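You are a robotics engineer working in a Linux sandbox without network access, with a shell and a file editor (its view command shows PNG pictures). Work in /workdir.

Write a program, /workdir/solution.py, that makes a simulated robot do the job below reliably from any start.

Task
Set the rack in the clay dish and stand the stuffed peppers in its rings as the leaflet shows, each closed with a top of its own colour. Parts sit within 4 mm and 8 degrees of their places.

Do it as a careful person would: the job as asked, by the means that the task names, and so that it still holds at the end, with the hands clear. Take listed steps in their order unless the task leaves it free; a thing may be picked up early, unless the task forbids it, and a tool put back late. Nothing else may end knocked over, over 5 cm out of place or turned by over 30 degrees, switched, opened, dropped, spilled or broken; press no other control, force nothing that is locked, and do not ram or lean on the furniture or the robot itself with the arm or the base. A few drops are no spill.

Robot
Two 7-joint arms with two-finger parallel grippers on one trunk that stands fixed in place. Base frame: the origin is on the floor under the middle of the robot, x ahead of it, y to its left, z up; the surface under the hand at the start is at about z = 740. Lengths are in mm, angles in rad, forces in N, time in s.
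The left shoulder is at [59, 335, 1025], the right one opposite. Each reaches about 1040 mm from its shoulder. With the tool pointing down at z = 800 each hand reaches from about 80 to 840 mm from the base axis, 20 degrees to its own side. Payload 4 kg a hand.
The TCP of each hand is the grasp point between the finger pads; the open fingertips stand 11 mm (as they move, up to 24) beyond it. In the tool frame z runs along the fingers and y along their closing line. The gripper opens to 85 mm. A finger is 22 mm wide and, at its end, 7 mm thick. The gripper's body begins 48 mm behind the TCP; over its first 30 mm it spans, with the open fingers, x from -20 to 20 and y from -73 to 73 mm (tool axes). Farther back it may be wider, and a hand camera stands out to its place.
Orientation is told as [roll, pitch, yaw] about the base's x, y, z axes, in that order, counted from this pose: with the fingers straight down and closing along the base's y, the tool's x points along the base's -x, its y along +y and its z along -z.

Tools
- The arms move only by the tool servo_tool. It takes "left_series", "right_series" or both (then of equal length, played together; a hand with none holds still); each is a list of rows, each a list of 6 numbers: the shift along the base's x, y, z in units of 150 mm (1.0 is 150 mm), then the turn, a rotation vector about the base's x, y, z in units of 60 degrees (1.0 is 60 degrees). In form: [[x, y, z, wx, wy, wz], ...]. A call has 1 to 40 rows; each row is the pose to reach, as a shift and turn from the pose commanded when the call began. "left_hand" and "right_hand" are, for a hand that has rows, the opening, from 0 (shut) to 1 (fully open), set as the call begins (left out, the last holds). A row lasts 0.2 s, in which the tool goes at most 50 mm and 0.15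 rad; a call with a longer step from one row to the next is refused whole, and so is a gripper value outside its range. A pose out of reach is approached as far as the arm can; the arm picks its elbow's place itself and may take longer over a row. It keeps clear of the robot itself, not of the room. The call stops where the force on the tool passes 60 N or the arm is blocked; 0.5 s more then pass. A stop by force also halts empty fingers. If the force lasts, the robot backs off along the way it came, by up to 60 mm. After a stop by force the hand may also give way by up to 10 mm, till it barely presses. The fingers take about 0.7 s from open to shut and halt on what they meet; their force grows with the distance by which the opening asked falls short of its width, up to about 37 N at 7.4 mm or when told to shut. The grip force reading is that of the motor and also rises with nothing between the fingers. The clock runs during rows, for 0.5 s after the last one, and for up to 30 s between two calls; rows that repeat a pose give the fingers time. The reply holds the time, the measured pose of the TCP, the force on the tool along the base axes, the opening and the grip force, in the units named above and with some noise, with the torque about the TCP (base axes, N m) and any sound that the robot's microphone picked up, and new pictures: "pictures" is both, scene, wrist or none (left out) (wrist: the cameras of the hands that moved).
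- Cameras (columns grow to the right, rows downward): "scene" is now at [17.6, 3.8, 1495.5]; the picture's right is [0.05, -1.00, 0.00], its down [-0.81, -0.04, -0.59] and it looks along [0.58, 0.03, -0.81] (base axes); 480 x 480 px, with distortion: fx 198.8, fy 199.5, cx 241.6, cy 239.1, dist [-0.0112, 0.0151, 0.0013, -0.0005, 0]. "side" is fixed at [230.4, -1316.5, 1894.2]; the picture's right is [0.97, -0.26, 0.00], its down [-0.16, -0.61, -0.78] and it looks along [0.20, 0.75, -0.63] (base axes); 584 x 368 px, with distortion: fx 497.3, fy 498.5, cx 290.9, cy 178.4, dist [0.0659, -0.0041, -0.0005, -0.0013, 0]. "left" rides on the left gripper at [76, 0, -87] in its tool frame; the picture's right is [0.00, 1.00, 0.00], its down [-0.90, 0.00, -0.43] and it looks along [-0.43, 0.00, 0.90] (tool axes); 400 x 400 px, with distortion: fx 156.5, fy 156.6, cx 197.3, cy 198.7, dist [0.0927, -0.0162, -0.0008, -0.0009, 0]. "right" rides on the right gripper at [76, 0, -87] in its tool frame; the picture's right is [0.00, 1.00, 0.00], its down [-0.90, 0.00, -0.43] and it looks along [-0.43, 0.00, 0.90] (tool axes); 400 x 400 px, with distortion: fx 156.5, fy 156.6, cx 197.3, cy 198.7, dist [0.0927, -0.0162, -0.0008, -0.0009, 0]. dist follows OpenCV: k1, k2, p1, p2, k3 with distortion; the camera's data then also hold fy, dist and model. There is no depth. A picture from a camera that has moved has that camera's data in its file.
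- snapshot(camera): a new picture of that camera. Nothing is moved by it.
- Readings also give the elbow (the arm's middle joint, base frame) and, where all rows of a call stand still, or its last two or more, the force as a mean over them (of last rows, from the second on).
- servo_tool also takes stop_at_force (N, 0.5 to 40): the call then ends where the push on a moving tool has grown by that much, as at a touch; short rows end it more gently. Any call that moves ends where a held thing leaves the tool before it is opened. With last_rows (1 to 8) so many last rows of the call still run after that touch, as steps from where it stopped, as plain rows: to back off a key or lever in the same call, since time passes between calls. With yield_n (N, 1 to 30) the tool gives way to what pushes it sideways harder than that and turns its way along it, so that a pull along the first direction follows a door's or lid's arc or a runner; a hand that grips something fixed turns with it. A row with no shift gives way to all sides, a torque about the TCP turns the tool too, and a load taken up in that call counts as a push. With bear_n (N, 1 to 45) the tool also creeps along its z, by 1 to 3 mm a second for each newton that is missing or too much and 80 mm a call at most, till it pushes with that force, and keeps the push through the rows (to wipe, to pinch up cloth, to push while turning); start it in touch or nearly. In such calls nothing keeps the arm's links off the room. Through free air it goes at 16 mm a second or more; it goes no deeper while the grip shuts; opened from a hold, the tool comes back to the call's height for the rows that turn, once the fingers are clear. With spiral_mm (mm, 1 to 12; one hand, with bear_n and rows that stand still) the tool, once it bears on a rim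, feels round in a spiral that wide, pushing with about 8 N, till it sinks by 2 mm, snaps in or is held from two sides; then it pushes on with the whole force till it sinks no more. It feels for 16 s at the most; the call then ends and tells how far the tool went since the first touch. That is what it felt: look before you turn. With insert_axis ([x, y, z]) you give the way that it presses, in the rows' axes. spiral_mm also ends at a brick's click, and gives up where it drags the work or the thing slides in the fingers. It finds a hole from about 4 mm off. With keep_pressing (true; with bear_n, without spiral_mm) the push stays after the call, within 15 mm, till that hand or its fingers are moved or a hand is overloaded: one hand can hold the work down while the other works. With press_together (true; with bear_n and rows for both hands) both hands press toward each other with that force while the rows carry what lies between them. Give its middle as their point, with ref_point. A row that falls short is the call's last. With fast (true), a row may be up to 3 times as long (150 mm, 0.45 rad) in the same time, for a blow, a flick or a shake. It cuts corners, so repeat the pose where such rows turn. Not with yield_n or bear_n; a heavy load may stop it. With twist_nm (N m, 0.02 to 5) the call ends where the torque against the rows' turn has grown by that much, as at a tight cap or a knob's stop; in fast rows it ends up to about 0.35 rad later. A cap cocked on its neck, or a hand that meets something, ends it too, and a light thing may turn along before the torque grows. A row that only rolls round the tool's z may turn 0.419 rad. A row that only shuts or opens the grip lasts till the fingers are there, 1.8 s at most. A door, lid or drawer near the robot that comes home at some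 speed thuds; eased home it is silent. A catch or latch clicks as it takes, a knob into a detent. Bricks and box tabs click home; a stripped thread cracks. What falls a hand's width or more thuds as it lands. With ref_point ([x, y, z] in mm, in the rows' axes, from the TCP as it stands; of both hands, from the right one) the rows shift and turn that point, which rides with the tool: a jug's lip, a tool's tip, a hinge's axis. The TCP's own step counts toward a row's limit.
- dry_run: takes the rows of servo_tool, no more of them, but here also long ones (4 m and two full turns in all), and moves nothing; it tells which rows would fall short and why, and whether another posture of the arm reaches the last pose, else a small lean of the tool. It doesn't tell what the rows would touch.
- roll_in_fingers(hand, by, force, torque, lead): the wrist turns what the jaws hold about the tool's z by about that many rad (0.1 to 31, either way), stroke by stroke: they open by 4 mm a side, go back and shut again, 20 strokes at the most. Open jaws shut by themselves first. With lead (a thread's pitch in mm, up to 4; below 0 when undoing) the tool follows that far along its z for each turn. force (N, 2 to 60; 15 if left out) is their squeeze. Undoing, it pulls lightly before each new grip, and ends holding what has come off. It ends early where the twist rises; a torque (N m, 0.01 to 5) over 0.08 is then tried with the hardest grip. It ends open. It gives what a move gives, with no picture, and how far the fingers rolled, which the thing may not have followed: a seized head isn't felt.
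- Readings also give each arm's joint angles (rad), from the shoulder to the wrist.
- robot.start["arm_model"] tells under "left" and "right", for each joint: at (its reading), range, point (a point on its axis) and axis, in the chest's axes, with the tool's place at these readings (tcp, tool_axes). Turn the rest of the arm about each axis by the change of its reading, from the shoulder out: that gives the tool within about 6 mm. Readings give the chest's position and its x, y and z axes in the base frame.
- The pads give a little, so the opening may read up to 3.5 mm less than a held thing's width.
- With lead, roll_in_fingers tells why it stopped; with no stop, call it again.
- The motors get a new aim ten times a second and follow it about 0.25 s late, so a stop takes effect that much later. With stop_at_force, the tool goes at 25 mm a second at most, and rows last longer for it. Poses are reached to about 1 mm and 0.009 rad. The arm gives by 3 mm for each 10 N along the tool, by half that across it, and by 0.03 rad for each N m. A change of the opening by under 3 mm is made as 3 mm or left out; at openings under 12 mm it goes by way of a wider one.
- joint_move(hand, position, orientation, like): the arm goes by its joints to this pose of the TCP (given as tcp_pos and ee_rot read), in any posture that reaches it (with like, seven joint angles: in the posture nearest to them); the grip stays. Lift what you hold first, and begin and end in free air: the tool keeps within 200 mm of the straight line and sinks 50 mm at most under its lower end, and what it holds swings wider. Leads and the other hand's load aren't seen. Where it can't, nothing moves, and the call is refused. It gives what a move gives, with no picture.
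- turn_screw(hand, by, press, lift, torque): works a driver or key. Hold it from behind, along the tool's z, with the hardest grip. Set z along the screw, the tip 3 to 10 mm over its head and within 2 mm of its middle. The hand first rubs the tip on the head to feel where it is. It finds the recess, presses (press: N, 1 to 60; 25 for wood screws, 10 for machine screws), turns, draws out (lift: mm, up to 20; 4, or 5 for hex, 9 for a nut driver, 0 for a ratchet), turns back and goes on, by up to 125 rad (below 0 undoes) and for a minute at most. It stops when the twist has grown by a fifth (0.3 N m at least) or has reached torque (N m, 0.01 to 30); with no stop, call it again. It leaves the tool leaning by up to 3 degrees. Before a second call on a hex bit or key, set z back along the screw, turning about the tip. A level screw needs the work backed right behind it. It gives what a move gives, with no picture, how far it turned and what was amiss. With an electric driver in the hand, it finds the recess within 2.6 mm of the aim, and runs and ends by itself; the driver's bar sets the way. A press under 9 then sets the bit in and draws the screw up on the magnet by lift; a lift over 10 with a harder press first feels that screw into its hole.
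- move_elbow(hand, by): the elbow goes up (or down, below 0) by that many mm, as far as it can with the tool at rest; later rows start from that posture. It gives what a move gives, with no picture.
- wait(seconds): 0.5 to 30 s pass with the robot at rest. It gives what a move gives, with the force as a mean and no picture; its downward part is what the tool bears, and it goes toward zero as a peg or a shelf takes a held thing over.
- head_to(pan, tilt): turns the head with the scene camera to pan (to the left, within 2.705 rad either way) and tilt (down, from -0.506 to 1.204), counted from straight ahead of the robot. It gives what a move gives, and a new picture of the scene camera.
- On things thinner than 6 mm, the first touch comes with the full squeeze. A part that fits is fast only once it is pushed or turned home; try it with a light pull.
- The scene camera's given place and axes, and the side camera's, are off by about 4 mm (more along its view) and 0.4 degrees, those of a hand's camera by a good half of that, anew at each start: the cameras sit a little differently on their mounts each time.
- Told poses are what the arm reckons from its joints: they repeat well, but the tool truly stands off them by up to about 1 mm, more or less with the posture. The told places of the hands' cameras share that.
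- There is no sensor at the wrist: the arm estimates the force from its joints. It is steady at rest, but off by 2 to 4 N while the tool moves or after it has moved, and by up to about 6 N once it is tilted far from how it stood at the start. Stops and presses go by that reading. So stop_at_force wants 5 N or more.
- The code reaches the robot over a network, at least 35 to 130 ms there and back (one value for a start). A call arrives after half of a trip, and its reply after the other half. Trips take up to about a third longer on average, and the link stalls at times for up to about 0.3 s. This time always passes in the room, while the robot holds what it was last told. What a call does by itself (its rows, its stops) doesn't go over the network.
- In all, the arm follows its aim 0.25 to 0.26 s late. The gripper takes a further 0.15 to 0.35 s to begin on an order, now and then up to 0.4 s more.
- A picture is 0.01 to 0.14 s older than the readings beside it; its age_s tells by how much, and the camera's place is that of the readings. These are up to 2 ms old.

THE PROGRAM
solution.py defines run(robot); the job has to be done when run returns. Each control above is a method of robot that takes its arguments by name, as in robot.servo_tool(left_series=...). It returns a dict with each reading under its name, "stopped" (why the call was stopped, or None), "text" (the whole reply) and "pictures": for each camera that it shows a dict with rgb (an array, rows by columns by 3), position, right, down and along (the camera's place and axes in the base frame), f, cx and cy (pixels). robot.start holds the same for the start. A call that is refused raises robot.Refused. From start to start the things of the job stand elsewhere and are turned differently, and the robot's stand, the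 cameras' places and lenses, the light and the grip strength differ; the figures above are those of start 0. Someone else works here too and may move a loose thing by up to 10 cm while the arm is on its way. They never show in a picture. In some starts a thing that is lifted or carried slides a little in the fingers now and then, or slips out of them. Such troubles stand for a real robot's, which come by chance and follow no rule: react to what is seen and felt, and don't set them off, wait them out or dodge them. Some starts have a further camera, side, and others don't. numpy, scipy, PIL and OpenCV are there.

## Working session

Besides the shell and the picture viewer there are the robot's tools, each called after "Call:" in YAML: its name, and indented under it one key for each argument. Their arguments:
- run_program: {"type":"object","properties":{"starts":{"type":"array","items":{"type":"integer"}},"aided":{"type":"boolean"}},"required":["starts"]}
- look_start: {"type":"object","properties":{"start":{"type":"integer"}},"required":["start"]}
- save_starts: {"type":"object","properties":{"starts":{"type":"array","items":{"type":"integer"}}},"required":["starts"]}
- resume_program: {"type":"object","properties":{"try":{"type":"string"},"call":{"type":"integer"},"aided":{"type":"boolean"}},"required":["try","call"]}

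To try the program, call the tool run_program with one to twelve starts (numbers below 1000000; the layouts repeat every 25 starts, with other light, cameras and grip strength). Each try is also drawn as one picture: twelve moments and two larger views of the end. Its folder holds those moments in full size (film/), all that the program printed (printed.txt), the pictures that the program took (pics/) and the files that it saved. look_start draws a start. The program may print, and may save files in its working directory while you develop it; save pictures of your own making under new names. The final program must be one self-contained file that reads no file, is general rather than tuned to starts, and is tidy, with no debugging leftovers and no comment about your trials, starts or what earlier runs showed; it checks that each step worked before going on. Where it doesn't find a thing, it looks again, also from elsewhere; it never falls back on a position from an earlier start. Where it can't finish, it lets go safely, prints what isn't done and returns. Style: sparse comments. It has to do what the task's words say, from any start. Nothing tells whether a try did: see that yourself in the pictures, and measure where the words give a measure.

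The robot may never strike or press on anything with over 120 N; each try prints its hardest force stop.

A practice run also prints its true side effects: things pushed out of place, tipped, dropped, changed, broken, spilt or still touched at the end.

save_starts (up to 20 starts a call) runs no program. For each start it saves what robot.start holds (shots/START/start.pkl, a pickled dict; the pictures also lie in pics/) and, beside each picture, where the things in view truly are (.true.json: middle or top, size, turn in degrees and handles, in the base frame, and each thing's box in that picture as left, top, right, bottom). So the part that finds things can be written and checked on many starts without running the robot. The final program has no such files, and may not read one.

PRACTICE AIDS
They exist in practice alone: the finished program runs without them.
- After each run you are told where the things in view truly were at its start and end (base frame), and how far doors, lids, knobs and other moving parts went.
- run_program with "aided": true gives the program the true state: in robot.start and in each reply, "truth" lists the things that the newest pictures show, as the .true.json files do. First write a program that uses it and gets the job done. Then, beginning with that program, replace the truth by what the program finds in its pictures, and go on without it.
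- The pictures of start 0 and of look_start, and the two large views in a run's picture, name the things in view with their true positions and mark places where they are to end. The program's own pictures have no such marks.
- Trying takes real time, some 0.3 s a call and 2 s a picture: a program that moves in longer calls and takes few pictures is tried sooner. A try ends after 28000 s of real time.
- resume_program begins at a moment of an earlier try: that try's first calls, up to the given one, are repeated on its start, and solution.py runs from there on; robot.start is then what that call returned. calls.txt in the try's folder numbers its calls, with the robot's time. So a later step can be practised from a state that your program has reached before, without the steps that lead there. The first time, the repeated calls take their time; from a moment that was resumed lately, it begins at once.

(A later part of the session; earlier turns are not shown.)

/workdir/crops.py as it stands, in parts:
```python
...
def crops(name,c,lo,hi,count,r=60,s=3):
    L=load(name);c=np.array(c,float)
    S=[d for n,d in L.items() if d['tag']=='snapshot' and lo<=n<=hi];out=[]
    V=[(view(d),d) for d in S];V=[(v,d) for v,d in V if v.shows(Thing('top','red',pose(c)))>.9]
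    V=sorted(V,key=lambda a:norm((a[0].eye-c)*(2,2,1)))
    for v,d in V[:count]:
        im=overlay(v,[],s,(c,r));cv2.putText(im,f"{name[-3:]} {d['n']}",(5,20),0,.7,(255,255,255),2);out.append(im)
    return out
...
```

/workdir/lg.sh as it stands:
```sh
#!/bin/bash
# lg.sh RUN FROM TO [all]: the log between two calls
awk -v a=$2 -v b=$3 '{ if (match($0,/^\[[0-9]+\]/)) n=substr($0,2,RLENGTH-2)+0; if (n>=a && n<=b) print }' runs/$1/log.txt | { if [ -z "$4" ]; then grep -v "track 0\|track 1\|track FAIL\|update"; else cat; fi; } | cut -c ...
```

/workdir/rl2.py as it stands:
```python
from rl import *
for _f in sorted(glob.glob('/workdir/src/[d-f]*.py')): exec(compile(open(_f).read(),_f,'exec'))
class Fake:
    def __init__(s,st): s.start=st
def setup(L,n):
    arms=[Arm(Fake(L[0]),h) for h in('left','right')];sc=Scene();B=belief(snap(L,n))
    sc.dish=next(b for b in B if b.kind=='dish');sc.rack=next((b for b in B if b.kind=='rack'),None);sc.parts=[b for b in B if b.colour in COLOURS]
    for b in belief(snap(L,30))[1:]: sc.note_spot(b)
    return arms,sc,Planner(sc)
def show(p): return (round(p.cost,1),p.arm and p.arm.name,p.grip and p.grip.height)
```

```bash
cd /workdir && cat src/d_arm.py src/e_plan.py; cat zdev.py | head -120
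```

```text
# ---------------------------------------------------------------- arms

WRIST, UPPER_ARM, FOREARM = 309.4, 420.8, 314.4
EASY_POSTURE = [0, .2, 0, 1.8, 0, 1.05, 0]


def hand_pose(at, azimuth, lean):
    """Fingers down and leaning towards the azimuth, with the camera on that side."""
    return pose(at) @ yawed(azimuth) @ pitched(-lean) @ FLIP


def swing_and_twist(T):
    down = T[:3, 2]
    swing = unit(np.cross(-UP, down)) * np.arccos(np.clip(-down[2], -1, 1))
    return swing, heading((pose(turn=-swing) @ T)[:3, 0])


class Arm:
    def __init__(self, robot, name):
        self.robot, self.name = robot, name
        self.side = 1 if name == 'left' else -1
        model = robot.start['arm_model'][name]
        self.shoulder = np.array(model['point'][1]) + robot.start['chest position']
        self.parked = hand_pose((400, 560 * self.side, 1000), .4 * self.side, .1)
        self.read(robot.start)
        self.aim = self.T
        roll = robot.start[name + '_joint angles'][6] * np.sign(np.dot(model['axis'][6], UP))
        self.twist = self.twist_near(self.T, roll)
        self.correction = np.eye(4)

    def read(self, reply):
        self.reply = reply
        turn = Rotation.from_euler('xyz', reply[self.name + '_ee_rot']).as_rotvec()
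        self.T = pose(reply[self.name + '_tcp_pos'], turn) @ np.diag([-1., 1., -1., 1.])
        self.opening = reply[self.name + '_opening']
        self.squeeze = reply[self.name + '_finger_force']

    def twist_near(self, T, roll=0.):
        """The hand's turn about the upright, counted so that the last joint stays near that roll."""
        straight = heading(T[:3, 3] - self.shoulder) + roll
        return straight + wrap(swing_and_twist(T)[1] - straight)

    def strain(self, T):
        """How awkward a pose is for the arm; infinite if out of reach."""
        arm = T[:3, 3] - WRIST * T[:3, 2] - self.shoulder
        length = norm(arm)
        other_hand = self.parked[:2, 3] * (1, -1)
        room = min(norm(T[:2, 3] - other_hand), norm((arm + self.shoulder)[:2] - other_hand))
        if not 275 < length < 722 or arm[0] < 60 or room < 290:
            return np.inf
        along = (UPPER_ARM ** 2 - FOREARM ** 2 + length ** 2) / (2 * length)
        elbow = unit(arm) * along + unit(UP - unit(arm) * unit(arm)[2]) * np.sqrt(UPPER_ARM ** 2 - along ** 2)
        forearm = unit(arm - elbow)
        bend = np.arctan2(T[:3, 2] @ np.cross(unit(np.cross(UP, arm)), forearm), T[:3, 2] @ forearm)
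        roll = abs(wrap(swing_and_twist(T)[1] - heading(arm)))
        if bend > 1.95 or roll > 2.5:
            return np.inf
        stretch, crossing = max(length - 670, 330 - length, 0), max(-self.side * T[1, 3] - 120, 0)
        return .3 * roll ** 2 + (stretch / 40) ** 2 + (crossing / 90) ** 2 + min(max(.65 - bend, 0) / .14, 4.5) ** 2

    def contorted(self):
        joints = self.reply[self.name + '_joint angles']
        return min(joints[1], joints[5]) < 0 or max(abs(joints[0]), abs(joints[2]), abs(joints[4])) > 1.8

    def path(self, goals, step):
        poses, start, twist = [], self.aim, self.twist
        for goal in goals:
            lean = swing_and_twist(start)[0]
            swing = swing_and_twist(goal)[0] - lean
            turn = self.twist_near(goal) - twist
            shift = goal[:3, 3] - start[:3, 3]
            count = int(max(norm(shift) / step, np.hypot(norm(swing), turn) / .125)) + 1
            for k in np.arange(1, count + 1) / count:
                poses.append(pose(start[:3, 3] + k * shift, lean + k * swing) @ yawed(twist + k * turn) @ FLIP)
            start, twist = goal, twist + turn
        return poses

    def row(self, T):
        turn = Rotation.from_matrix(T[:3, :3] @ self.aim[:3, :3].T).as_rotvec()
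        return np.r_[(T[:3, 3] - self.aim[:3, 3]) / 150, turn / (np.pi / 3)].tolist()

    def go(self, *goals, step=45., grip=None, rest=0, **options):
        """Moves through the goals and tells whether the hand got there."""
        poses = self.path(goals or [self.aim], step)
        poses += poses[-1:] * rest
        if grip is not None:
            options[self.name + '_hand'] = grip / 85
        while poses:
            part, poses = poses[:22], poses[22:]
            self.read(self.robot.servo_tool(**{self.name + '_series': [self.row(T) for T in part]}, **options))
            short = 'out of reach' in self.reply['text'] or norm(self.T[:3, 3] - part[-1][:3, 3]) > 12
            arrived = not (short or self.reply['stopped'])
            if short and not self.reply['stopped']:
                self.read(self.robot.wait(seconds=1))
            self.aim = part[-1] if arrived and 'bear_n' not in options else self.T
            self.twist += wrap(swing_and_twist(self.aim)[1] - self.twist)
            if not arrived:
                return False
        return True

    def home(self):
        """Goes to a high pose in the arm's easiest posture."""
        goal = hand_pose((450, 260 * self.side, 1000), 0, .1)
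        try:
            self.read(self.robot.joint_move(hand=self.name, position=goal[:3, 3].tolist(),
                                            orientation=[0, .1, np.pi], like=EASY_POSTURE))
            self.aim, self.twist = self.T, self.twist_near(self.T)
        except self.robot.Refused:
            self.go(goal)

    def picture(self):
        return self.robot.snapshot(camera=self.name)['pictures'][self.name]

    def look(self):
        return View(self.picture(), self.correction, self.opening)

    def holds(self, grip):
        return self.opening > grip.ask + (.5 if self.squeeze > 2.5 else 1.5)


# ---------------------------------------------------------------- planning

# Height of the grasp on the thing, reach of the fingertips past it, width there; openings to come, hold and let go.
Grip = namedtuple('Grip', 'height over width wide ask free')
SHOULDER = Grip(47, 12, 47.5, 66, 43, 58)
WAIST = Grip(35, 8, 45, 66, 40.5, 58)
ENDS = Grip(30, 17.5, 60, 78, 55.5, 74)
BY_STEM = Grip(28, 7.5, 9.6, 36, 7, 25)
ACROSS_STEM = Grip(31, 3.5, 9.6, 30, 7, 25)
BY_RIM = Grip(8, 6, 40, 58, 36, 52)
BY_FACES = Grip(7.4, -9.5, 14.8, 32, 12, 28)
SPOKE = Grip(RING_HEIGHT, 12, 26.4, 50, 18, 50)
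SHUT = Grip(0, 0, 0, 0, 0, 0)

Plan = namedtuple('Plan', 'cost arm grip spin hold')

# Tilts at which a part may be let go: a pepper stands or lies, a top rights itself or rests on its rim and stem.
LYING, OVERTURNED = 1.45, 2.1
RESTS = {'pepper': (0, LYING, -LYING), 'top': (0, .35, -.35, .7, -.7, OVERTURNED, -OVERTURNED)}


def holds(thing):
    """Ways to hold a thing: cost, grip and the hand's pose in the thing's frame."""
    def hold(grip, at, azimuth, lean):
        return hand_pose(at + grip.height * UP, azimuth, lean) @ pose((0, 0, grip.over - fingertip(grip.width)))

    if thing.kind == 'rack':
        return [(6 * lean ** 2, SPOKE, hold(SPOKE, ring_place(bearing) / 2, np.radians(bearing + side), lean))
                for bearing in (0, 60, 120) for side in (-90, 90) for lean in (0, .15, .3, .4)]
    usual, other = (SHOULDER, WAIST) if thing.kind == 'pepper' else (BY_STEM, BY_RIM)
    leans = np.arange(-20, 20) * .16
    ways = [(4 * (lean - .48) ** 2, usual, lean) for lean in leans if -.05 - tilt(thing.T) < lean < .85]
    if tilt(thing.T) > 1:
        ways += [(5, other, lean) for lean in leans]
        ways += [(5, ACROSS_STEM, lean) for lean in leans if thing.kind == 'top' and .85 < abs(lean) < 1.65]
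    found = [(cost, grip, hold(grip, 0, 0, lean)) for cost, grip, lean in ways if grip is not BY_STEM or lean > -.85]
    for side in (-np.pi / 2, np.pi / 2) if tilt(thing.T) > 1 else ():
        if thing.kind == 'pepper':
            across = pose(ENDS.height * UP) @ pitched(-LYING) @ pose(-ENDS.height * UP)
            found.append((8, ENDS, across @ hold(ENDS, 0, side, 0)))
        else:
            found.append((12, BY_FACES, hold(BY_FACES, 0, 0, np.pi / 2) @ yawed(side)))
    narrow = [(cost + 4, grip._replace(wide=grip.width + 7, free=grip.width + 7), T) for cost, grip, T in found]
    return found + narrow


def spins(thing):
    """Turns about its own axis that leave a thing looking the same."""
    count = 2 if thing.kind == 'rack' else 24
    return [yawed(2 * np.pi * k / count) for k in range(count)]


def hover(T, distance):
    """The pose from which the open fingers come straight down round the thing."""
    return pose(distance * unit(UP - T[:3, 1] * T[2, 1])) @ T


def leaflet_cost(corners):
    return (max((corners[:, 0] - LEAFLET_X - corners[:, 2] + TABLE).max() + 15, 0) / 20) ** 2


def facing_cost(T):
    """A part that is left lying should point at the robot, since it is taken from that end."""
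    return 8 * (tilt(T) > 1) * (1 + T[:2, 2] @ unit(T[:2, 3]))


class Planner:
    def __init__(self, scene):
        self.scene = scene
        self.failed = []

    def cost(self, arm, T, grip, opening, cloud, ground):
        """How poor a pose of the hand is for gripping or letting go."""
        lean = np.arccos(np.clip(-T[2, 2], -1, 1))
        if lean > 1.05:
            return np.inf
        corners = hand_corners(grip.width)
        heights = apply(T, corners)[:, 2] - ground
        body = heights[corners[:, 2] < -40].min()
        cost = max(arm.strain(T), arm.strain(raised(T, 80))) if heights.min() > 1.5 and body > 12 else np.inf
        gap = min(hand_gap(hover(T, h), opening, cloud) for h in (0, 18, 40)) if cost < np.inf else 0
        if gap < 1.5:
            return np.inf
        cost += (max(9 - gap, 0) / 3) ** 2 + (max(35 - body, 0) / 12) ** 2
        cost += (max(lean - .7, 0) / .2) ** 2 + 8 * T[2, 1] ** 2
        tried = sum(norm(F[:3, 3] - T[:3, 3]) < 25 and np.trace(F[:3, :3].T @ T[:3, :3]) > 2.75 for F in self.failed)
        return cost + 6 * tried + leaflet_cost(apply(T, corners))

    def sites(self, thing, goal, grip, hold, tilted):
        """Where the thing can be let go: cost, the place and the thing's attitude there."""
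        if goal:
            return [(0, goal(), np.eye(4))]
        found = []
        for rest in RESTS.get(thing.kind, ()):
            low = apply(pitched(rest), HULLS[thing.kind])[:, 2].min()
            drop = max(low + 3 - apply(pitched(rest) @ hold, hand_corners(grip.width))[:, 2].min(), 0)
            if drop < 10:
                futile = rest != 0 and abs(rest) > tilted - .7
                attitude = pose((-MIDDLES[thing.kind] * np.sin(rest), 0, drop - low)) @ pitched(rest)
                extra = (drop / 4) ** 2 + 6 * min(rest ** 2, 2) + 25 * futile
                found += [(cost + extra, pose(spot), attitude) for cost, spot in self.scene.free_spots(thing)]
        return found

    def placing(self, arm, thing, goal, grip, hold, tilted):
        """The best way to set a held thing down: cost, the place and the thing's pose on it."""
        options = [(np.inf, None, None)]
        for cost, place, attitude in sorted(self.sites(thing, goal, grip, hold, tilted), key=first):
            if cost < options[0][0]:
                cloud = self.scene.cloud(place[:3, 3], place[:3, 3], 200, thing)
                for local in (spin @ attitude for spin in spins(thing)):
                    effort = self.cost(arm, place @ local @ hold, grip, grip.free, cloud, place[2, 3])
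                    options.append((cost + effort + facing_cost(place @ local), place, local))
                options.sort(key=first)
        return options[0]

    def plan(self, arms, thing, goal):
        """The best way to take a thing to its goal, or to a free spot if it has none; the first arm is preferred."""
        cloud, ground = self.scene.cloud(thing.middle, thing.middle, 200, thing), max(thing.hull[:, 2].min(), TABLE)
        if thing.kind == 'rack':
            cloud = np.vstack([cloud, thing.hull[HULLS['rack'][:, 2] > RING_HEIGHT + 5]])
        best = Plan(np.inf, *[None] * 4)
        for (cost, grip, hold), (rank, arm) in itertools.product(sorted(holds(thing), key=first), enumerate(arms)):
            if rank + cost >= best.cost:
                continue
            picking, spin = min(((self.cost(arm, thing.T @ spin @ hold, grip, grip.wide, cloud, ground), spin)
                                 for spin in spins(thing)), key=first)
            if rank + cost + picking < best.cost:
                placing = self.placing(arm, thing, goal, grip, hold, tilt(thing.T))[0]
                best = min(best, Plan(rank + cost + picking + placing, arm, grip, spin, hold), key=first)
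        return best

    def obstacle(self, arms, thing, waiting):
        """The part that is best moved to get at a thing, if any would help; a top goes before its pepper."""
        scene, parts = self.scene, self.scene.parts

        def stack(part):
            """The part and what lies on it, from the top down."""
            pile = [other for other in parts if other is not thing and apart(other, part) < 25]
            return sorted((other for other in pile if other.middle[2] >= part.middle[2]), key=lambda p: -p.middle[2])

        def apart(one, other):
            return norm((one.middle - other.middle)[:2])

        near = [part for part in parts if part not in (thing, *waiting) and apart(part, thing) < 100]
        options = [(np.inf, None)]
        for part in near:
            effort = min(self.plan(arms, stack(part)[0], None).cost, 60)
            for group in (stack(part), near):
                scene.parts = [other for other in parts if other not in group]
                options.append((effort + self.plan(arms, thing, None).cost + 4 * len(group), stack(part)[0]))
                scene.parts = parts
        return min(options, key=first)[1]

    def raking(self, arm, thing):
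        """The pose in which the shut fingertips rest on a thing at the dish's wall, and a stroke away from it."""
        wall = (thing.middle - self.scene.dish.hull) * (1, 1, 0)
        away = unit(wall[norm(wall) < norm(wall).min() + 10].mean(0))
        stroke = pose(45 * away)
        cloud, hull = self.scene.cloud(thing.middle, thing.middle, 200, thing), thing.hull
        options = [(np.inf, None)]
        for back, side, lean in itertools.product((12, 6, 0), (-1, 1), (0, .25, .5)):
            at = np.r_[(thing.middle - back * away)[:2], 0]
            at[2] = hull[norm((hull - at)[:, :2]) < 11, 2].max(initial=thing.middle[2]) - 4
            T = hand_pose(at, heading(away) + side * np.pi / 2, lean) @ pose((0, 0, -fingertip(0)))
            if norm(wall).min() < 70 and hand_gap(stroke @ T, 0, cloud) > 3:
                options.append((self.cost(arm, T, SHUT, 0, cloud, TABLE) + 4 * lean - back / 2, T))
        return min(options, key=first)[1], stroke

    def vantages(self, arm, thing, count):
        """Hand poses from which the camera sees the thing slantwise and from well separated sides."""
        middle = thing.middle
        rise = self.scene.ceiling(middle, middle) + (140 if thing.colour in COLOURS else 190) - middle[2]
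        cloud = self.scene.cloud(middle, middle, 120, thing) - middle
        options = []
        for bearing, slant in itertools.product(np.arange(12) * np.pi / 6, (.8, .4)):
            way = np.array([slant * np.cos(bearing), slant * np.sin(bearing), 1])
            hidden = (norm(np.cross(cloud, unit(way)))[cloud @ way > 15] < 14).sum()
            base = min(hidden / 4, 4) + 1.5 * ((slant < .6) == (thing.colour in COLOURS))
            for turn, lean in itertools.product((-1.2, -.6, 0, .6, 1.2), (.1, .45, .8)):
                T = hand_pose((0, 0, 0), heading(middle - arm.shoulder) + turn, lean)
                T[:3, 3] = middle + rise * way - apply(T, MOUNT[:3, 3])
                x, y, z = apply(inv(T @ MOUNT), middle)
                off = np.hypot(x / .8, (y + .4 * z) / .4) / max(z, 1)
                if off < 1:
                    cost = base + off ** 2 + arm.strain(T) + leaflet_cost(apply(T, hand_corners(85)))
                    options.append((cost, bearing, T))
        options, chosen = [option for option in options if option[0] < np.inf], []
        while options and len(chosen) < count:
            _, taken, best = min(options, key=first)
            chosen.append(best)
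            options = [(cost + 12 * max(np.cos(bearing - taken), 0) ** 2, bearing, T) for cost, bearing, T in options]
        return sorted(chosen, key=lambda T: norm(T[:3, 3] - arm.aim[:3, 3]))


# ---- development logging (not part of the final program)
import pickle, time, traceback
_f=open('log.txt','w');LOG=[];TR=[]
def log(*a): _f.write(' '.join(str(np.round(x,1)) if isinstance(x,np.ndarray) else '%.2f'%x if isinstance(x,float) else str(x) for x in a)+'\n');_f.flush()
def tname(th): return {'pepper':f'stuffed {th.colour} pepper','top':f'{th.colour} pepper top','rack':'pepper rack','dish':'clay dish'}[th.kind]
def vs(th):
    c=[t for t in TR if t['name']==tname(th)];m=apply(th.T,(0,0,{'pepper':30,'top':17.5,'rack':38.5,'dish':20}[th.kind]))
    s=f'{th} at {np.round(m)} tilt {np.degrees(tilt(th.T)):.0f}'
    if not c: return s
    t=min(c,key=lambda t:norm(m-t['centre']));return s+f" err {np.round(m-t['centre'],1)} true tilt {t['tilt']}"
JOB=[None];T0=time.time()
class Spy:
    def __init__(s,r): s.r=r;s.start=r.start;s.Refused=r.Refused;s.n=0;s.keep('start',{},r.start)
    def keep(s,name,kw,reply):
        d={k:v for k,v in reply.items() if k not in('pictures',)}
        d['pictures']={n:{**c,'rgb':cv2.imencode('.png',c['rgb'])[1]} for n,c in reply.get('pictures',{}).items()}
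        d['tag']=name;d['n']=s.n;d['kw']={k:v for k,v in kw.items() if 'series' not in k};j=JOB[0]
        if name=='snapshot':
            a=j.arm;d['opening']=a.opening;d['fix']=a.correction;d['T']=a.T;d['belief']=[(t.kind,t.colour,t.T.copy()) for t in j.scene.things]
            TR[:]=reply.get('truth',[])
        LOG.append(d)
    def __getattr__(s,name):
        def call(**kw):
            s.n+=1
            if time.time()-T0>3600: raise KeyboardInterrupt('dev time limit')
            try: reply=getattr(s.r,name)(**kw)
            except s.Refused as e: log('REFUSED',s.n,name,e);raise
            s.keep(name,kw,reply)
            if reply.get('stopped') and 'stop_at_force' not in kw: log('  STOPPED',s.n,name,reply['stopped'])
            return reply
        return call
def trace(cls,name,fmt):
    f=getattr(cls,name)
    def g(s,*a,**k):
        r=f(s,*a,**k);m=fmt(s,r,*a,**k)
        if m: log(f'[{JOB[0].robot.n}]',name,*m)
        return r
    setattr(cls,name,g)
_fit,_like=fit,likeness;LAST=[0.,0.]
def fit(*a): LAST[0]=float(_fit(*a));return LAST[0]
def likeness(*a,**k): LAST[1]=float(_like(*a,**k));return LAST[1]
trace(Scene,'track',lambda s,r,th,v,*a,**k:(float(r) or 'FAIL',len(v),*LAST,vs(th)))
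trace(Scene,'measure',lambda s,r,th,v:(r or 'FAIL',vs(th)))
trace(Scene,'update',lambda s,r,v,l:(len(v),len(s.things),'missing',dict(s.missing()),'real t',time.time()-T0))
trace(Planner,'plan',lambda s,r,a,th,g:(float(r.cost),r.arm and r.arm.name,r.grip and r.grip.height,r.arm and float(np.arccos(-r.hold[2,2])*np.sign(r.hold[0,2])),bool(g)))
trace(Job,'feel_to',lambda s,r,g,*a:(s.arm.T[:3,3]-g[:3,3],s.arm.reply['stopped'] and 'touch',s.arm.reply[s.arm.name+'_wrist_force'],s.arm.opening,s.arm.squeeze))
trace(Arm,'go',lambda s,r,*g,**k:not r and 'stop_at_force' not in k and ('NOT THERE',s.T[:3,3],g and g[-1][:3,3],s.reply['text'][-150:].replace('\n','|')))
_tr=Job.transfer
def _transfer(s,th,goal,depth=()):
    log(f'[{s.robot.n}] ===',th,'goal' if goal else 'aside','t',s.arm.reply['t']);return _tr(s,th,goal,depth)
Job.transfer=_transfer
_se=Setback.__init__
def _sinit(s,m): log(f'[{JOB[0].robot.n}] !!! SETBACK',m);_se(s,m)
Setback.__init__=_sinit
DROP=0.
_ac=Job.across;RNG=[None];DONE=[None,0]
def _across(s,goal,**k):
    if DROP and s.load and s.arm.holds(s.load.grip):
        DONE[:]=[s.load,DONE[1]+1 if s.load is DONE[0] else 0];rng=RNG[0];th=s.load.thing
        if (DONE[1]==1 and th.kind=='top' and rng.random()<-DROP and len(RNG)<4 and s.scene.in_dish(Thing('top','red',goal))) if DROP<0 else DONE[1]<2 and rng.random()<DROP*(.4,.6)[DONE[1]]*(1.5 if th.kind=='rack' else 1) and len(RNG)<6:
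            RNG.append(1);P=s.arm.path([raised(goal,max(s.arm.aim[2,3]-goal[2,3],0))],45 if DROP>0 else 10);i=int(min(rng.random()*(1.25 if DROP>0 else .7),.999)*len(P))
            _ac(s,P[i]);log(f'[{s.robot.n}] ### TEST DROP',th,s.arm.T[:3,3])
            s.arm.go(P[min(i+2,len(P)-1)],grip=s.load.grip.free,rest=2);s.arm.go(grip=s.load.grip.ask,rest=3);s.check_load()
    return _ac(s,goal,**k)
Job.across=_across
FLIP_N=0
def flip(j):
    j.wake();sc=j.scene;rng=RNG[0];tops=[p for p in sc.parts if p.kind=='top']
    tops=sorted(tops,key=lambda p:(p.colour=='green')+rng.random()*1.2)[:abs(FLIP_N)];done=[]
    for th in tops:
        try:
            j.use(j.arms[int(th.middle[1]<0)]);views=j.inspect(th);best=(np.inf,);cloud=sc.cloud(th.middle,th.middle,200,th)
            for lean,sg in((.85,1),(1.,1),(-.8,-1),(-.95,-1)):
                hold=hand_pose(28*UP,0,lean)@pose((0,0,7.5-fingertip(9.6)))
                for sp in spins(th):
                    out=pose((th.middle[0]+(15 if th.middle[0]>500 else -15),min(th.middle[1],430),th.middle[2]+30))@yawed(heading((th.T@sp)[:3,0]))@pitched(sg*2.25)@pose((0,0,-10))@hold
                    out=raised(out,max(BOARD+8-apply(out,hand_corners(40))[:,2].min(),0));c=j.planner.cost(j.arm,th.T@sp@hold,BY_STEM,36,cloud,th.hull[:,2].min())+j.arm.strain(out)+j.arm.strain(raised(out,80))+6*rng.random()+1e3*(hand_gap(out,40,cloud)<8)
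                    if c<best[0]: best=(c,sp,hold,out)
            log('flip',th,float(best[0]),best[-1][:3,3] if best[1:] else '')
            if best[0]>200: continue
            j.pick(th,Plan(0,j.arm,BY_STEM,best[1],best[2]),views);j.across(best[3]);j.load=None;j.arm.go(grip=50,rest=6);j.rise();sc.forget(th);done.append(th)
        except Setback: j.recover()
    if FLIP_N>0: j.use(None);j.__init__(j.robot);j.robot.start={**j.robot.start,**j.robot.wait(seconds=1),'pictures':{h:j.robot.r.snapshot(camera=h)['pictures'][h] for h in('left','right')}};j.arms=[Arm(j.robot,h) for h in('left','right')];return
    log('### TOUR',j.robot.n);j.tour(STATIONS);log('### MORE',j.robot.n);j.tour(MORE_STATIONS)
    TT={tuple(np.round(np.array(t['centre'])/10)):t for d in LOG[-40:] if d['tag']=='snapshot' for t in d.get('truth',[]) if t['name'].endswith('top') and t['tilt']>60}
    for t in TT.values():
        th=Thing('top','red',pose(np.array(t['centre'])-10*UP));j.use(j.arms[int(th.middle[1]<0)]);log('### CLOSE',j.robot.n,t);j.look_at(th,3)
def wall(j):
    j.wake();sc=j.scene;rng=RNG[0];D=sc.dish.T;P=[p for p in sc.parts if p.kind=='pepper'];Q=[p for p in sc.parts if p.kind=='top']
    j.step()
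    slots=[(x,s*106,0,s) for x in(-60,60) for s in(-1,1)]+[(s*118,y,s,0) for y in(-68,68) for s in(-1,1)]
    slots=[s for s in slots if apply(D,(s[0],s[1],0))[0]<735];slots=[slots[k] for k in rng.permutation(len(slots))]
    for th in [P[k] for k in rng.permutation(7)[:2]]+[Q[k] for k in rng.permutation(7)[:2]]:
        try:
            j.use(j.arms[int(th.middle[1]<0)]);views=j.inspect(th);best=(np.inf,);cloud=sc.cloud(th.middle,th.middle,200,th);top=th.kind=='top';g=BY_STEM if top else SHOULDER
            for s in slots:
                n=D[:3,:3]@(s[2],s[3],0);at=apply(D,(s[0],s[1],0))+n*(21 if top else 25)
                if any(norm((p.middle-at)[:2])<62 for p in sc.parts if p is not th): continue
                for lean,sg in((.85,1),(1.,1),(-.8,-1)) if top else((.8,1),(.5,1),(0,-1)):
                    hold=hand_pose(g.height*UP,0,lean)@pose((0,0,g.over-fingertip(g.width)))
                    pk=min(((j.planner.cost(j.arm,th.T@sp@hold,g,g.wide,cloud,th.hull[:,2].min()),sp) for sp in spins(th)),key=first)
                    for a in(-1.57,1.57,-1.2,1.2,-2,2):
                        out=pose(at+30*UP)@yawed(heading(n)+a)@pitched(sg*(2.2 if top else 1.45))@pose((0,0,-MIDDLES[th.kind]))@hold;C=sc.cloud(at,at,200,th)
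                        while hand_gap(out,g.free,C)<3 or apply(out,hand_corners(40))[:,2].min()<BOARD+6: out=raised(out,3)
                        c=pk[0]+j.arm.strain(out)+j.arm.strain(raised(out,80))+3*rng.random()+(out[2,3]-790)/10
                        if c<best[0]: best=(c,pk[1],hold,out,s)
            log('wall',th,float(best[0]),best[3][:3,3] if best[1:] else '')
            if best[0]>200: continue
            slots.remove(best[4]);j.pick(th,Plan(0,j.arm,g,best[1],best[2]),views);j.across(best[3]);j.load=None;j.arm.go(grip=g.free,rest=6);j.rise();sc.forget(th)
        except Setback: j.recover()
    log('### WALL DONE',j.robot.n);j.wake=j.survey
trace(Planner,'raking',lambda s,r,a,th:(th,r[0] is not None and r[0][:3,3],r[1][:3,3]))
RESUME=''
OLD=[]
def resume(j):
    n=int(RESUME.split(':')[1]);S=[d for d in OLD if d['tag']=='snapshot'];sc=j.scene
    for a in j.arms: a.correction=[d['fix'] for d in S if a.name in d['pictures']][-1]
    last=[d for d in S if d['n']<=n][-1];nxt=next(d for d in S if d['n']>n);j.arm=j.arms['right' in last['pictures']]
```

```bash
cd /workdir && W=220 ./lg.sh 036_start250 490 560 all; W=220 ./lg.sh 036_start250 680 735; cat crops.py
```

```text
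[490] track 0.91 3 0.84 0.95 yellow top at [651.  76. 831.] tilt 2 err [ 1.  -0.7  1.1] true tilt 0
[490] measure True yellow top at [651.  76. 831.] tilt 2 err [ 1.  -0.7  1.1] true tilt 0
[490] === red top goal t 821.30
[497] track 0.94 2 0.95 0.93 red top at [476. 190. 758.] tilt 1 err [ 0.6 -0.2  0.7] true tilt 0
[497] track 0.94 2 0.96 0.93 red top at [476. 190. 758.] tilt 0 err [ 0.6 -0.2  0.5] true tilt 0
[497] measure True red top at [476. 190. 758.] tilt 0 err [ 0.6 -0.2  0.5] true tilt 0
[497] plan 1.04 left 28 0.00 True
[501] track 0.92 1 0.93 0.90 red top at [476. 190. 757.] tilt 0 err [ 0.9 -0.3 -0.4] true tilt 0
[501] track 0.93 3 0.94 0.93 red top at [476. 190. 757.] tilt 0 err [ 0.8 -0.3  0.5] true tilt 0
[502] feel_to [-0.1  0.   0.1] None [1.6, 1.1, 0.9] 36.00 0.10
[503] track 0.92 1 0.96 0.89 red top at [476. 190. 756.] tilt 0 err [ 1.  -0.4 -0.6] true tilt 0
[507] track 0.65 1 0.60 0.69 red top at [476. 190. 866.] tilt 0 err [ 0.7 -0.1 -1.4] true tilt 0
[509] ### TEST DROP red top [544.5 171.1 906.6]
[511] !!! SETBACK the red top is not in the fingers
[533] track 0.86 10 0.86 0.69 clay dish at [650.  74. 772.] tilt 0 err [-0.3 -1.1  0. ] true tilt 0
[533] track 0.65 10 0.65 0.69 wire rack at [652.  75. 798.] tilt 0 err [ 0.6 -0.8  0.5] true tilt 0
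[533] signs 10 0.85 red top at [585. 165. 779.] tilt 3 err [ 0.8 -0.6  2.8] true tilt 0; 0.36 red pepper at [595. 546. 774.] tilt 18 err [-53.6 402.5 -15. ] true tilt 0; 0.33 red top at [595. 545. 770.] tilt 0 err [ 11.3
[533] track 0.83 10 0.78 0.86 red top at [585. 165. 777.] tilt 0 err [ 0.8 -0.7  0.5] true tilt 0
[533] update 10 16 missing {} real t 949.58
[533] === red top goal t 885.50
[539] track 0.90 2 0.85 0.93 red top at [585. 167. 778.] tilt 2 err [1.2 0.7 1.6] true tilt 0
[539] track 0.90 2 0.84 0.93 red top at [585. 167. 777.] tilt 0 err [1.3 0.9 0.5] true tilt 0
[539] measure True red top at [585. 167. 777.] tilt 0 err [1.3 0.9 0.5] true tilt 0
[539] plan 10.56 left 28 0.16 True
[542] track 0.86 1 0.80 0.89 red top at [585. 166. 776.] tilt 1 err [ 0.8 -0.3  0.3] true tilt 0
[542] track 0.88 3 0.82 0.93 red top at [585. 167. 777.] tilt 0 err [1.1 0.6 0.5] true tilt 0
[543] feel_to [ 0.5 -0.2 -0. ] None [1.9, -0.4, 0.3] 16.40 0.10
[544] track 0.61 1 0.44 0.72 red top at [585. 166. 777.] tilt 0 err [1.2 0.1 1.1] true tilt 0
[548] track 0.79 1 0.72 0.84 red top at [585. 164. 882.] tilt 0 err [0.2 0.5 2.1] true tilt 10
[550] track 0.75 1 0.63 0.83 red top at [578. 162. 881.] tilt 0 err [ 0.3  0.3 -0.3] true tilt 9
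[550] track FAIL 1 1.00 0.84 red pepper at [650. 141. 789.] tilt 0 err [-2.1 -6.5  0. ] true tilt 0
[550] !!! SETBACK the place for the red top is not as it was
[553] feel_to [0.1 0.1 3.8] touch [2.0, -0.3, 2.0] 9.20 19.60
[685] !!! SETBACK the place for the red top is not as it was
[688] feel_to [ 0.6  2.1 17.4] touch [1.0, -0.9, 1.6] 9.20 19.30
[711] signs 10 0.85 red top at [590. 157. 780.] tilt 35 err [ 0.5 -0.6 -1.5] true tilt 33; 0.34 red pepper at [596. 544. 775.] tilt 17 err [-56.3 398.  -13.7] true tilt 0; 0.32 red pepper at [596. 544. 782.] tilt 0 err [
[711] === red top goal t 1230.50
[720] measure True red top at [590. 158. 783.] tilt 33 err [-0.1 -0.2  2.2] true tilt 33
[720] plan 5.04 left 28 0.64 True
[725] feel_to [0.6 1.2 0.4] None [-0.1, -0.8, 0.7] 36.40 0.20
[730] !!! SETBACK the red top is not held as it should be
[733] feel_to [0.7 0.9 0.7] None [0.8, -1.2, 0.4] 9.20 18.70
from rl2 import *
import re
def crops(name,c,lo,hi,count,r=60,s=3):
    L=load(name);c=np.array(c,float)
    S=[d for n,d in L.items() if d['tag']=='snapshot' and lo<=n<=hi];out=[]
    V=[(view(d),d) for d in S];V=[(v,d) for v,d in V if v.shows(Thing('top','red',pose(c)))>.9]
    V=sorted(V,key=lambda a:norm((a[0].eye-c)*(2,2,1)))
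    for v,d in V[:count]:
        im=overlay(v,[],s,(c,r));cv2.putText(im,f"{name[-3:]} {d['n']}",(5,20),0,.7,(255,255,255),2);out.append(im)
    return out
if __name__=='__main__':
    ims=crops('033_start229',(572,1,772),450,700,2)+crops('033_start229',(583,-24,783),1100,1200,2)+crops('033_start230',(607,128,772),900,1141,2)+crops('033_start231',(590,139,833),540,574,2)
    cv2.imwrite('pics/a.png',np.vstack([np.hstack(ims[k:k+4]) for k in (0,4)]))
```

```bash
cd /workdir && ls runs/036_start250 runs/036_start250/film | head -40; cat src/b_shapes.py src/c3_big.py
```

```text
runs/036_start250:
calls.txt
film
film.png
lite.pkl
log.pkl
log.txt
pics
printed.txt
solution.py

runs/036_start250/film:
00_0s.png
01_75s.png
02_131s.png
03_196s.png
04_273s.png
05_383s.png
06_590s.png
07_820s.png
08_1017s.png
09_1190s.png
10_1473s.png
11_1658s.png

# ---------------------------------------------------------------- shapes (origin: the middle of the foot)

def lathe(profile, count=36):
    return np.vstack([circle(radius, z, count) for radius, z in profile])


# Profiles as radius and height.
PEPPER = [(14.5, 0), (17.4, 4), (18.7, 12), (20.1, 21), (22.4, 35), (23.6, 45), (23.5, 51), (22.6, 56.5), (20.6, 60)]
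DISC = [(19.3, 6), (20, 7.3), (18.5, 10.5), (15.5, 13), (9, 15)]
PLUG = [(14.5, 0), (15.5, 5)]
CALYX = [(8.3, 15), (7.6, 16.5), (4.5, 20)]
STEM = [(4.3, 19), (4.7, 34.5), (4.3, 35.5)]
TOP_SEAT = 54.
DISH_FLOOR = 7.
RING_HEIGHT, RING_PITCH, RING_RADIUS = 24., 68.4, 25.


def ring_place(bearing):
    if bearing is None:
        return np.zeros(3)
    return RING_PITCH * np.array([np.cos(np.radians(bearing)), np.sin(np.radians(bearing)), 0])


LOOPS = [circle(RING_RADIUS, RING_HEIGHT, 30, ring_place(bearing)) for _, bearing in PATTERN]
LOOPS.append(rounded_box(107, 94.9, 20, RING_HEIGHT, 6))
WIRES = np.vstack(LOOPS)
WIRE_WAYS = np.vstack([unit(np.roll(loop, -1, 0) - np.roll(loop, 1, 0)) for loop in LOOPS])


def rack_hull():
    parts = [WIRES]
    for sx, sy in itertools.product((-1, 1), repeat=2):
        parts.append(line((75 * sx, 96 * sy, 0), (75 * sx, 96 * sy, RING_HEIGHT), 7))
        parts.append(line((109 * sx, 30 * sy, RING_HEIGHT), (109 * sx, 30 * sy, 69), 5))
    for sx, (dx, dz, _) in itertools.product((-1, 1), circle(7.5, 0, 8)):
        parts.append(line((109 * sx + dx, -27, 69 + dz), (109 * sx + dx, 27, 69 + dz), 6))
    return np.vstack(parts)


def dish_rings(profile, step):
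    """Rings round the dish's wall, each given by its inset and height."""
    return [rounded_box(118 - inset, 106 - inset, 20, z, step) for inset, z in profile]


def dish_hull():
    parts = dish_rings(itertools.product((0, 6), (0, 14, 28, 40)), 6)
    return np.vstack(parts + [line((x, -33, 40), (x, 33, 40), 6) for x in (-132, -125, 125, 132)])


HULLS = {'pepper': lathe(PEPPER + [(14, 58)], 24), 'top': lathe(PLUG + DISC + STEM, 16),
         'rack': rack_hull(), 'dish': dish_hull()}
MIDDLES = {'pepper': 32., 'top': 10., 'rack': RING_HEIGHT, 'dish': 30.}


class Thing:
    def __init__(self, kind, colour, T):
        self.kind, self.colour, self.T = kind, colour, T

    def __str__(self):
        return f'{self.colour} {self.kind}'

    @property
    def middle(self):
        return apply(self.T, (0, 0, MIDDLES[self.kind]))

    @property
    def hull(self):
        return apply(self.T, HULLS[self.kind])


def fingertip(opening):
    """How far the fingertips stand beyond the TCP."""
    return np.sqrt(57.15 ** 2 - (opening / 2 - 5.4) ** 2) - 32.4


def hand_boxes(opening):
    """The hand as boxes in the tool frame, mirrored in y: rows of low and high x, y and z."""
    t, h = fingertip(opening), opening / 2
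    return np.array([[-10, 10, h, h + 6.5, t - 38, t], [-8, 8, h, h + 14, t - 38, t - 7],
                     [-15, 15, h, h + 26, t - 50, t - 37], [-18, 18, h / 2, min(h + 44, 77), t - 66, t - 46],
                     [-20, 20, 0, 60 + h * .4, -95, -48], [-57, 45, 0, 45, -320, -84],
                     [62, 101, 0, 23, -120, -84]]).reshape(-1, 3, 2)


def hand_corners(opening):
    corners = np.array([c for box in hand_boxes(opening) for c in itertools.product(*box)])
    return np.vstack([corners, corners * (1, -1, 1)])


def hand_gap(T, opening, points):
    """The least distance from the hand at pose T to the points."""
    local = apply(inv(T), points)
    local[:, 1] = abs(local[:, 1])
    boxes = hand_boxes(opening)
    outside = np.maximum(boxes[None, :, :, 0] - local[:, None], local[:, None] - boxes[None, :, :, 1]).clip(0)
    return np.sqrt((outside ** 2).sum(2).min(initial=1e4))


# ---------------------------------------------------------------- dish and rack

CELL = 3.


def stencil(kind, yaw):
    """The dish or the rack from above: one layer for each cue, zero in sum."""
    def layer(shapes, width):
        canvas = np.zeros((121, 121), np.uint8)
        pixels = [np.round((apply(yawed(yaw), shape)[:, 1::-1] / CELL + 60) * 8).astype(np.int32) for shape in shapes]
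        for shape in pixels:
            if width:
                cv2.polylines(canvas, [shape], True, 255, width, cv2.LINE_AA, 3)
            else:
                cv2.fillConvexPoly(canvas, shape, 255, cv2.LINE_AA, 3)
        sharp = cv2.GaussianBlur(np.float32(canvas), (0, 0), .7)
        sharp -= cv2.GaussianBlur(sharp, (0, 0), 3 if width == 1 else 5)
        return sharp / abs(sharp).sum()

    if kind == 'dish':
        return [layer([rounded_box(118, 106, 20, 0, 300), rounded_box(132, 33, 2, 0, 300)], 0)]
    return [layer(LOOPS, 1), layer([line((x, -20, 0), (x, 20, 0), 100) for x in (-109, 109)], 4)]


def cues(kind, view):
    """What marks the dish or the rack in a picture, and how far above the foot."""
    if kind == 'dish':
        return [(view.maps['clay'], 40)]
    light = np.log(view.rgb.max(2) + 10)
    wire = cv2.morphologyEx(view.steel, cv2.MORPH_TOPHAT, np.ones((7, 7)))
    grip = ramp(cv2.morphologyEx(light, cv2.MORPH_BLACKHAT, np.ones((23, 23))), .2, .7) * ramp(view.steel, .55, .75)
    return [(ramp(wire, .02, .12), RING_HEIGHT), (.25 * grip, 69)]


def find_large(kind, views, known, low, high):
    """The dish or the rack with its foot within a box, and the share of its edges that the pictures show."""
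    xs, ys = (np.arange(a - 150, b + 150, CELL) for a, b in zip(low[:2], high[:2]))
    plane = np.stack(np.meshgrid(xs, ys, [0.], indexing='ij'), -1)[:, :, 0]
    layers = [cues(kind, view) for view in views]
    stencils = [(yaw, stencil(kind, yaw)) for yaw in np.radians(np.arange(0, 180, 3))]
    guesses = []
    for z in np.arange(low[2], high[2] + 1, 6 if kind == 'rack' else 12):
        flats = []
        for k, (_, height) in enumerate(layers[0]):
            pixels = [view.project(plane + (z + height) * UP) for view in views]
            weights = [sample(view.clear, at) * (300 / norm(plane + z * UP - view.eye)) ** 4
                       for view, at in zip(views, pixels)]
            total = sum(sample(layer[k][0], at) * weight for layer, at, weight in zip(layers, pixels, weights))
            flats.append(np.float32(total / (sum(weights) + .02)))
        for yaw, kernels in stencils:
            match = sum(cv2.filter2D(flat, -1, kernel) for flat, kernel in zip(flats, kernels))[50:-50, 50:-50]
            i, j = np.unravel_index(match.argmax(), match.shape)
            guesses.append((match[i, j], (xs[i + 50], ys[j + 50], z), yaw))
    sights, tried, best = [Sight(view, known) for view in views], [], (0., None)
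    for _, at, yaw in sorted(guesses, reverse=True):
        if len(tried) < 6 and all(norm(np.subtract(at, a)) > 10 or abs(wrap(2 * (yaw - b))) > .3 for a, b in tried):
            tried.append((at, yaw))
            thing = Thing(kind, 'clay' if kind == 'dish' else 'wire', pose(at) @ yawed(yaw))
            near = sorted((s for s in sights if s.view.shows(thing) > .4), key=lambda s: norm(s.view.eye - at))[:4]
            if near:
                best = max(best, (fit(thing, near, (10, 8, 6, 4, 3, 2), (15, 15, .15, .15)), thing), key=first)
    return best
```

```bash
cd /workdir && python - <<'E'
from crops import *
ims=crops('036_start250',(620,130,775),533,545,2,110,2)+crops('036_start250',(620,130,775),900,1200,2,110,2)
print([i.shape for i in ims])
cv2.imwrite('pics/a.png',np.vstack([np.hstack(ims[k:k+2]) for k in (0,2)]))
E
```

```text
[(440, 440, 3), (440, 440, 3), (440, 440, 3), (440, 440, 3)]
```

View /workdir/pics/a.png

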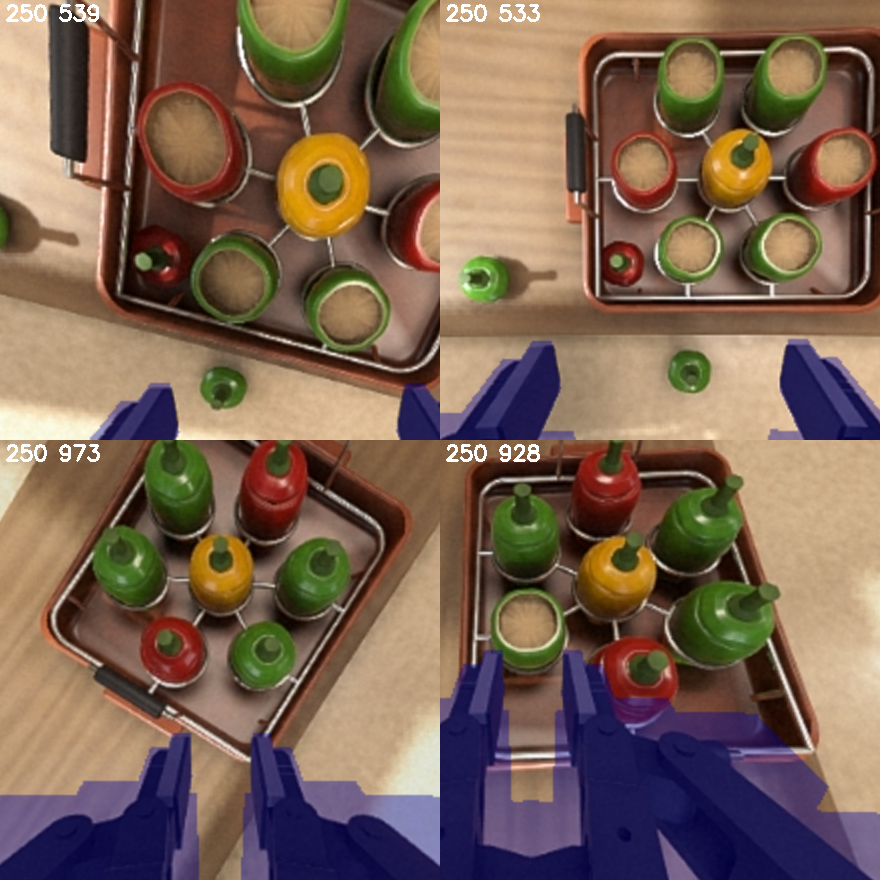

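```bash
cd /workdir && cat rl.py rl2.py; sed -n 120,160p zdev.py; nproc; ls runs/*/log.pkl | wc -l
```

```text
import sys;sys.path.insert(0,'/workdir')
from dev import *
def load(name):
    L=run(name);return {d['n']:d for d in L}
def view(d):
    h=hand(d);return View(d['pictures'][h],d['fix'],d['opening'])
def belief(d): return [Thing(*b) for b in d['belief']]
def side(d): return next((h for h in('left','right') if h+'_hand' in d['kw'] or d['kw'].get('hand')==h or d['kw'].get('camera')==h),None)
def snap(L,n):
    while L[n]['tag']!='snapshot': n-=1
    return L[n]
def tile(v,t,r=75,s=2,extra=()):
    a=overlay(v,[t,*extra],s,(t.middle,r));u=(v.project(t.middle)*s).astype(int).clip(0,400*s)
    m=np.pad(cv2.resize(np.uint8(v.vivid[...,COLOURS.index(t.colour)]*255),None,fx=s,fy=s),r*s)[u[1]:u[1]+2*r*s,u[0]:u[0]+2*r*s];return np.vstack([a,np.dstack([m]*3)])
def near(B,kind,at): return min((b for b in B if b.kind==kind),key=lambda b:norm(b.middle[:len(at)]-at))
from rl import *
for _f in sorted(glob.glob('/workdir/src/[d-f]*.py')): exec(compile(open(_f).read(),_f,'exec'))
class Fake:
    def __init__(s,st): s.start=st
def setup(L,n):
    arms=[Arm(Fake(L[0]),h) for h in('left','right')];sc=Scene();B=belief(snap(L,n))
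    sc.dish=next(b for b in B if b.kind=='dish');sc.rack=next((b for b in B if b.kind=='rack'),None);sc.parts=[b for b in B if b.colour in COLOURS]
    for b in belief(snap(L,30))[1:]: sc.note_spot(b)
    return arms,sc,Planner(sc)
def show(p): return (round(p.cost,1),p.arm and p.arm.name,p.grip and p.grip.height)
    last=[d for d in S if d['n']<=n][-1];nxt=next(d for d in S if d['n']>n);j.arm=j.arms['right' in last['pictures']]
    B=[Thing(*b) for b in nxt['belief']];sc.dish=B[0];sc.rack=next((b for b in B if b.kind=='rack'),None);sc.parts=[b for b in B if b.colour in COLOURS]
    for b in S[8]['belief'][1:]: sc.note_spot(Thing(*b))
    for need in sc.missing(): sc.traces[need]=Thing('top',need[1],pose((*j.arm.T[:2,3],BOARD)))
    j.wake=lambda:(j.recover(),j.survey())
trace(Scene,'signs',lambda s,r,v,*a:(len(v),'; '.join(f'{m:.2f} {vs(t)}' for m,t in r[:3] if len(r)<12 or len(a[0])<3)))
def run(robot):
    RNG[0]=np.random.default_rng(int(abs(np.sum(robot.start['left_tcp_pos'])+np.sum(robot.start['right_joint angles'])+(0 if RESUME else np.sum(robot.start['pictures']['left']['position'])))*1000))
    if RESUME:
        OLD[:]=pickle.load(open('/workdir/runs/'+RESUME.split(':')[0]+'/log.pkl','rb'));robot.start={**robot.start,'arm_model':OLD[0]['arm_model']}
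    JOB[0]=Job(Spy(robot))
    try:
        if RESUME: resume(JOB[0])
        if FLIP_N==99: wall(JOB[0])
        elif FLIP_N: flip(JOB[0])
        if FLIP_N>=0: JOB[0].run()
    except Exception: log(traceback.format_exc());raise
    finally: pickle.dump(LOG,open('log.pkl','wb'));pickle.dump([{k:v for k,v in d.items() if k!='pictures'} for d in LOG],open('lite.pkl','wb'));log('end real',time.time()-T0)
2
77
```

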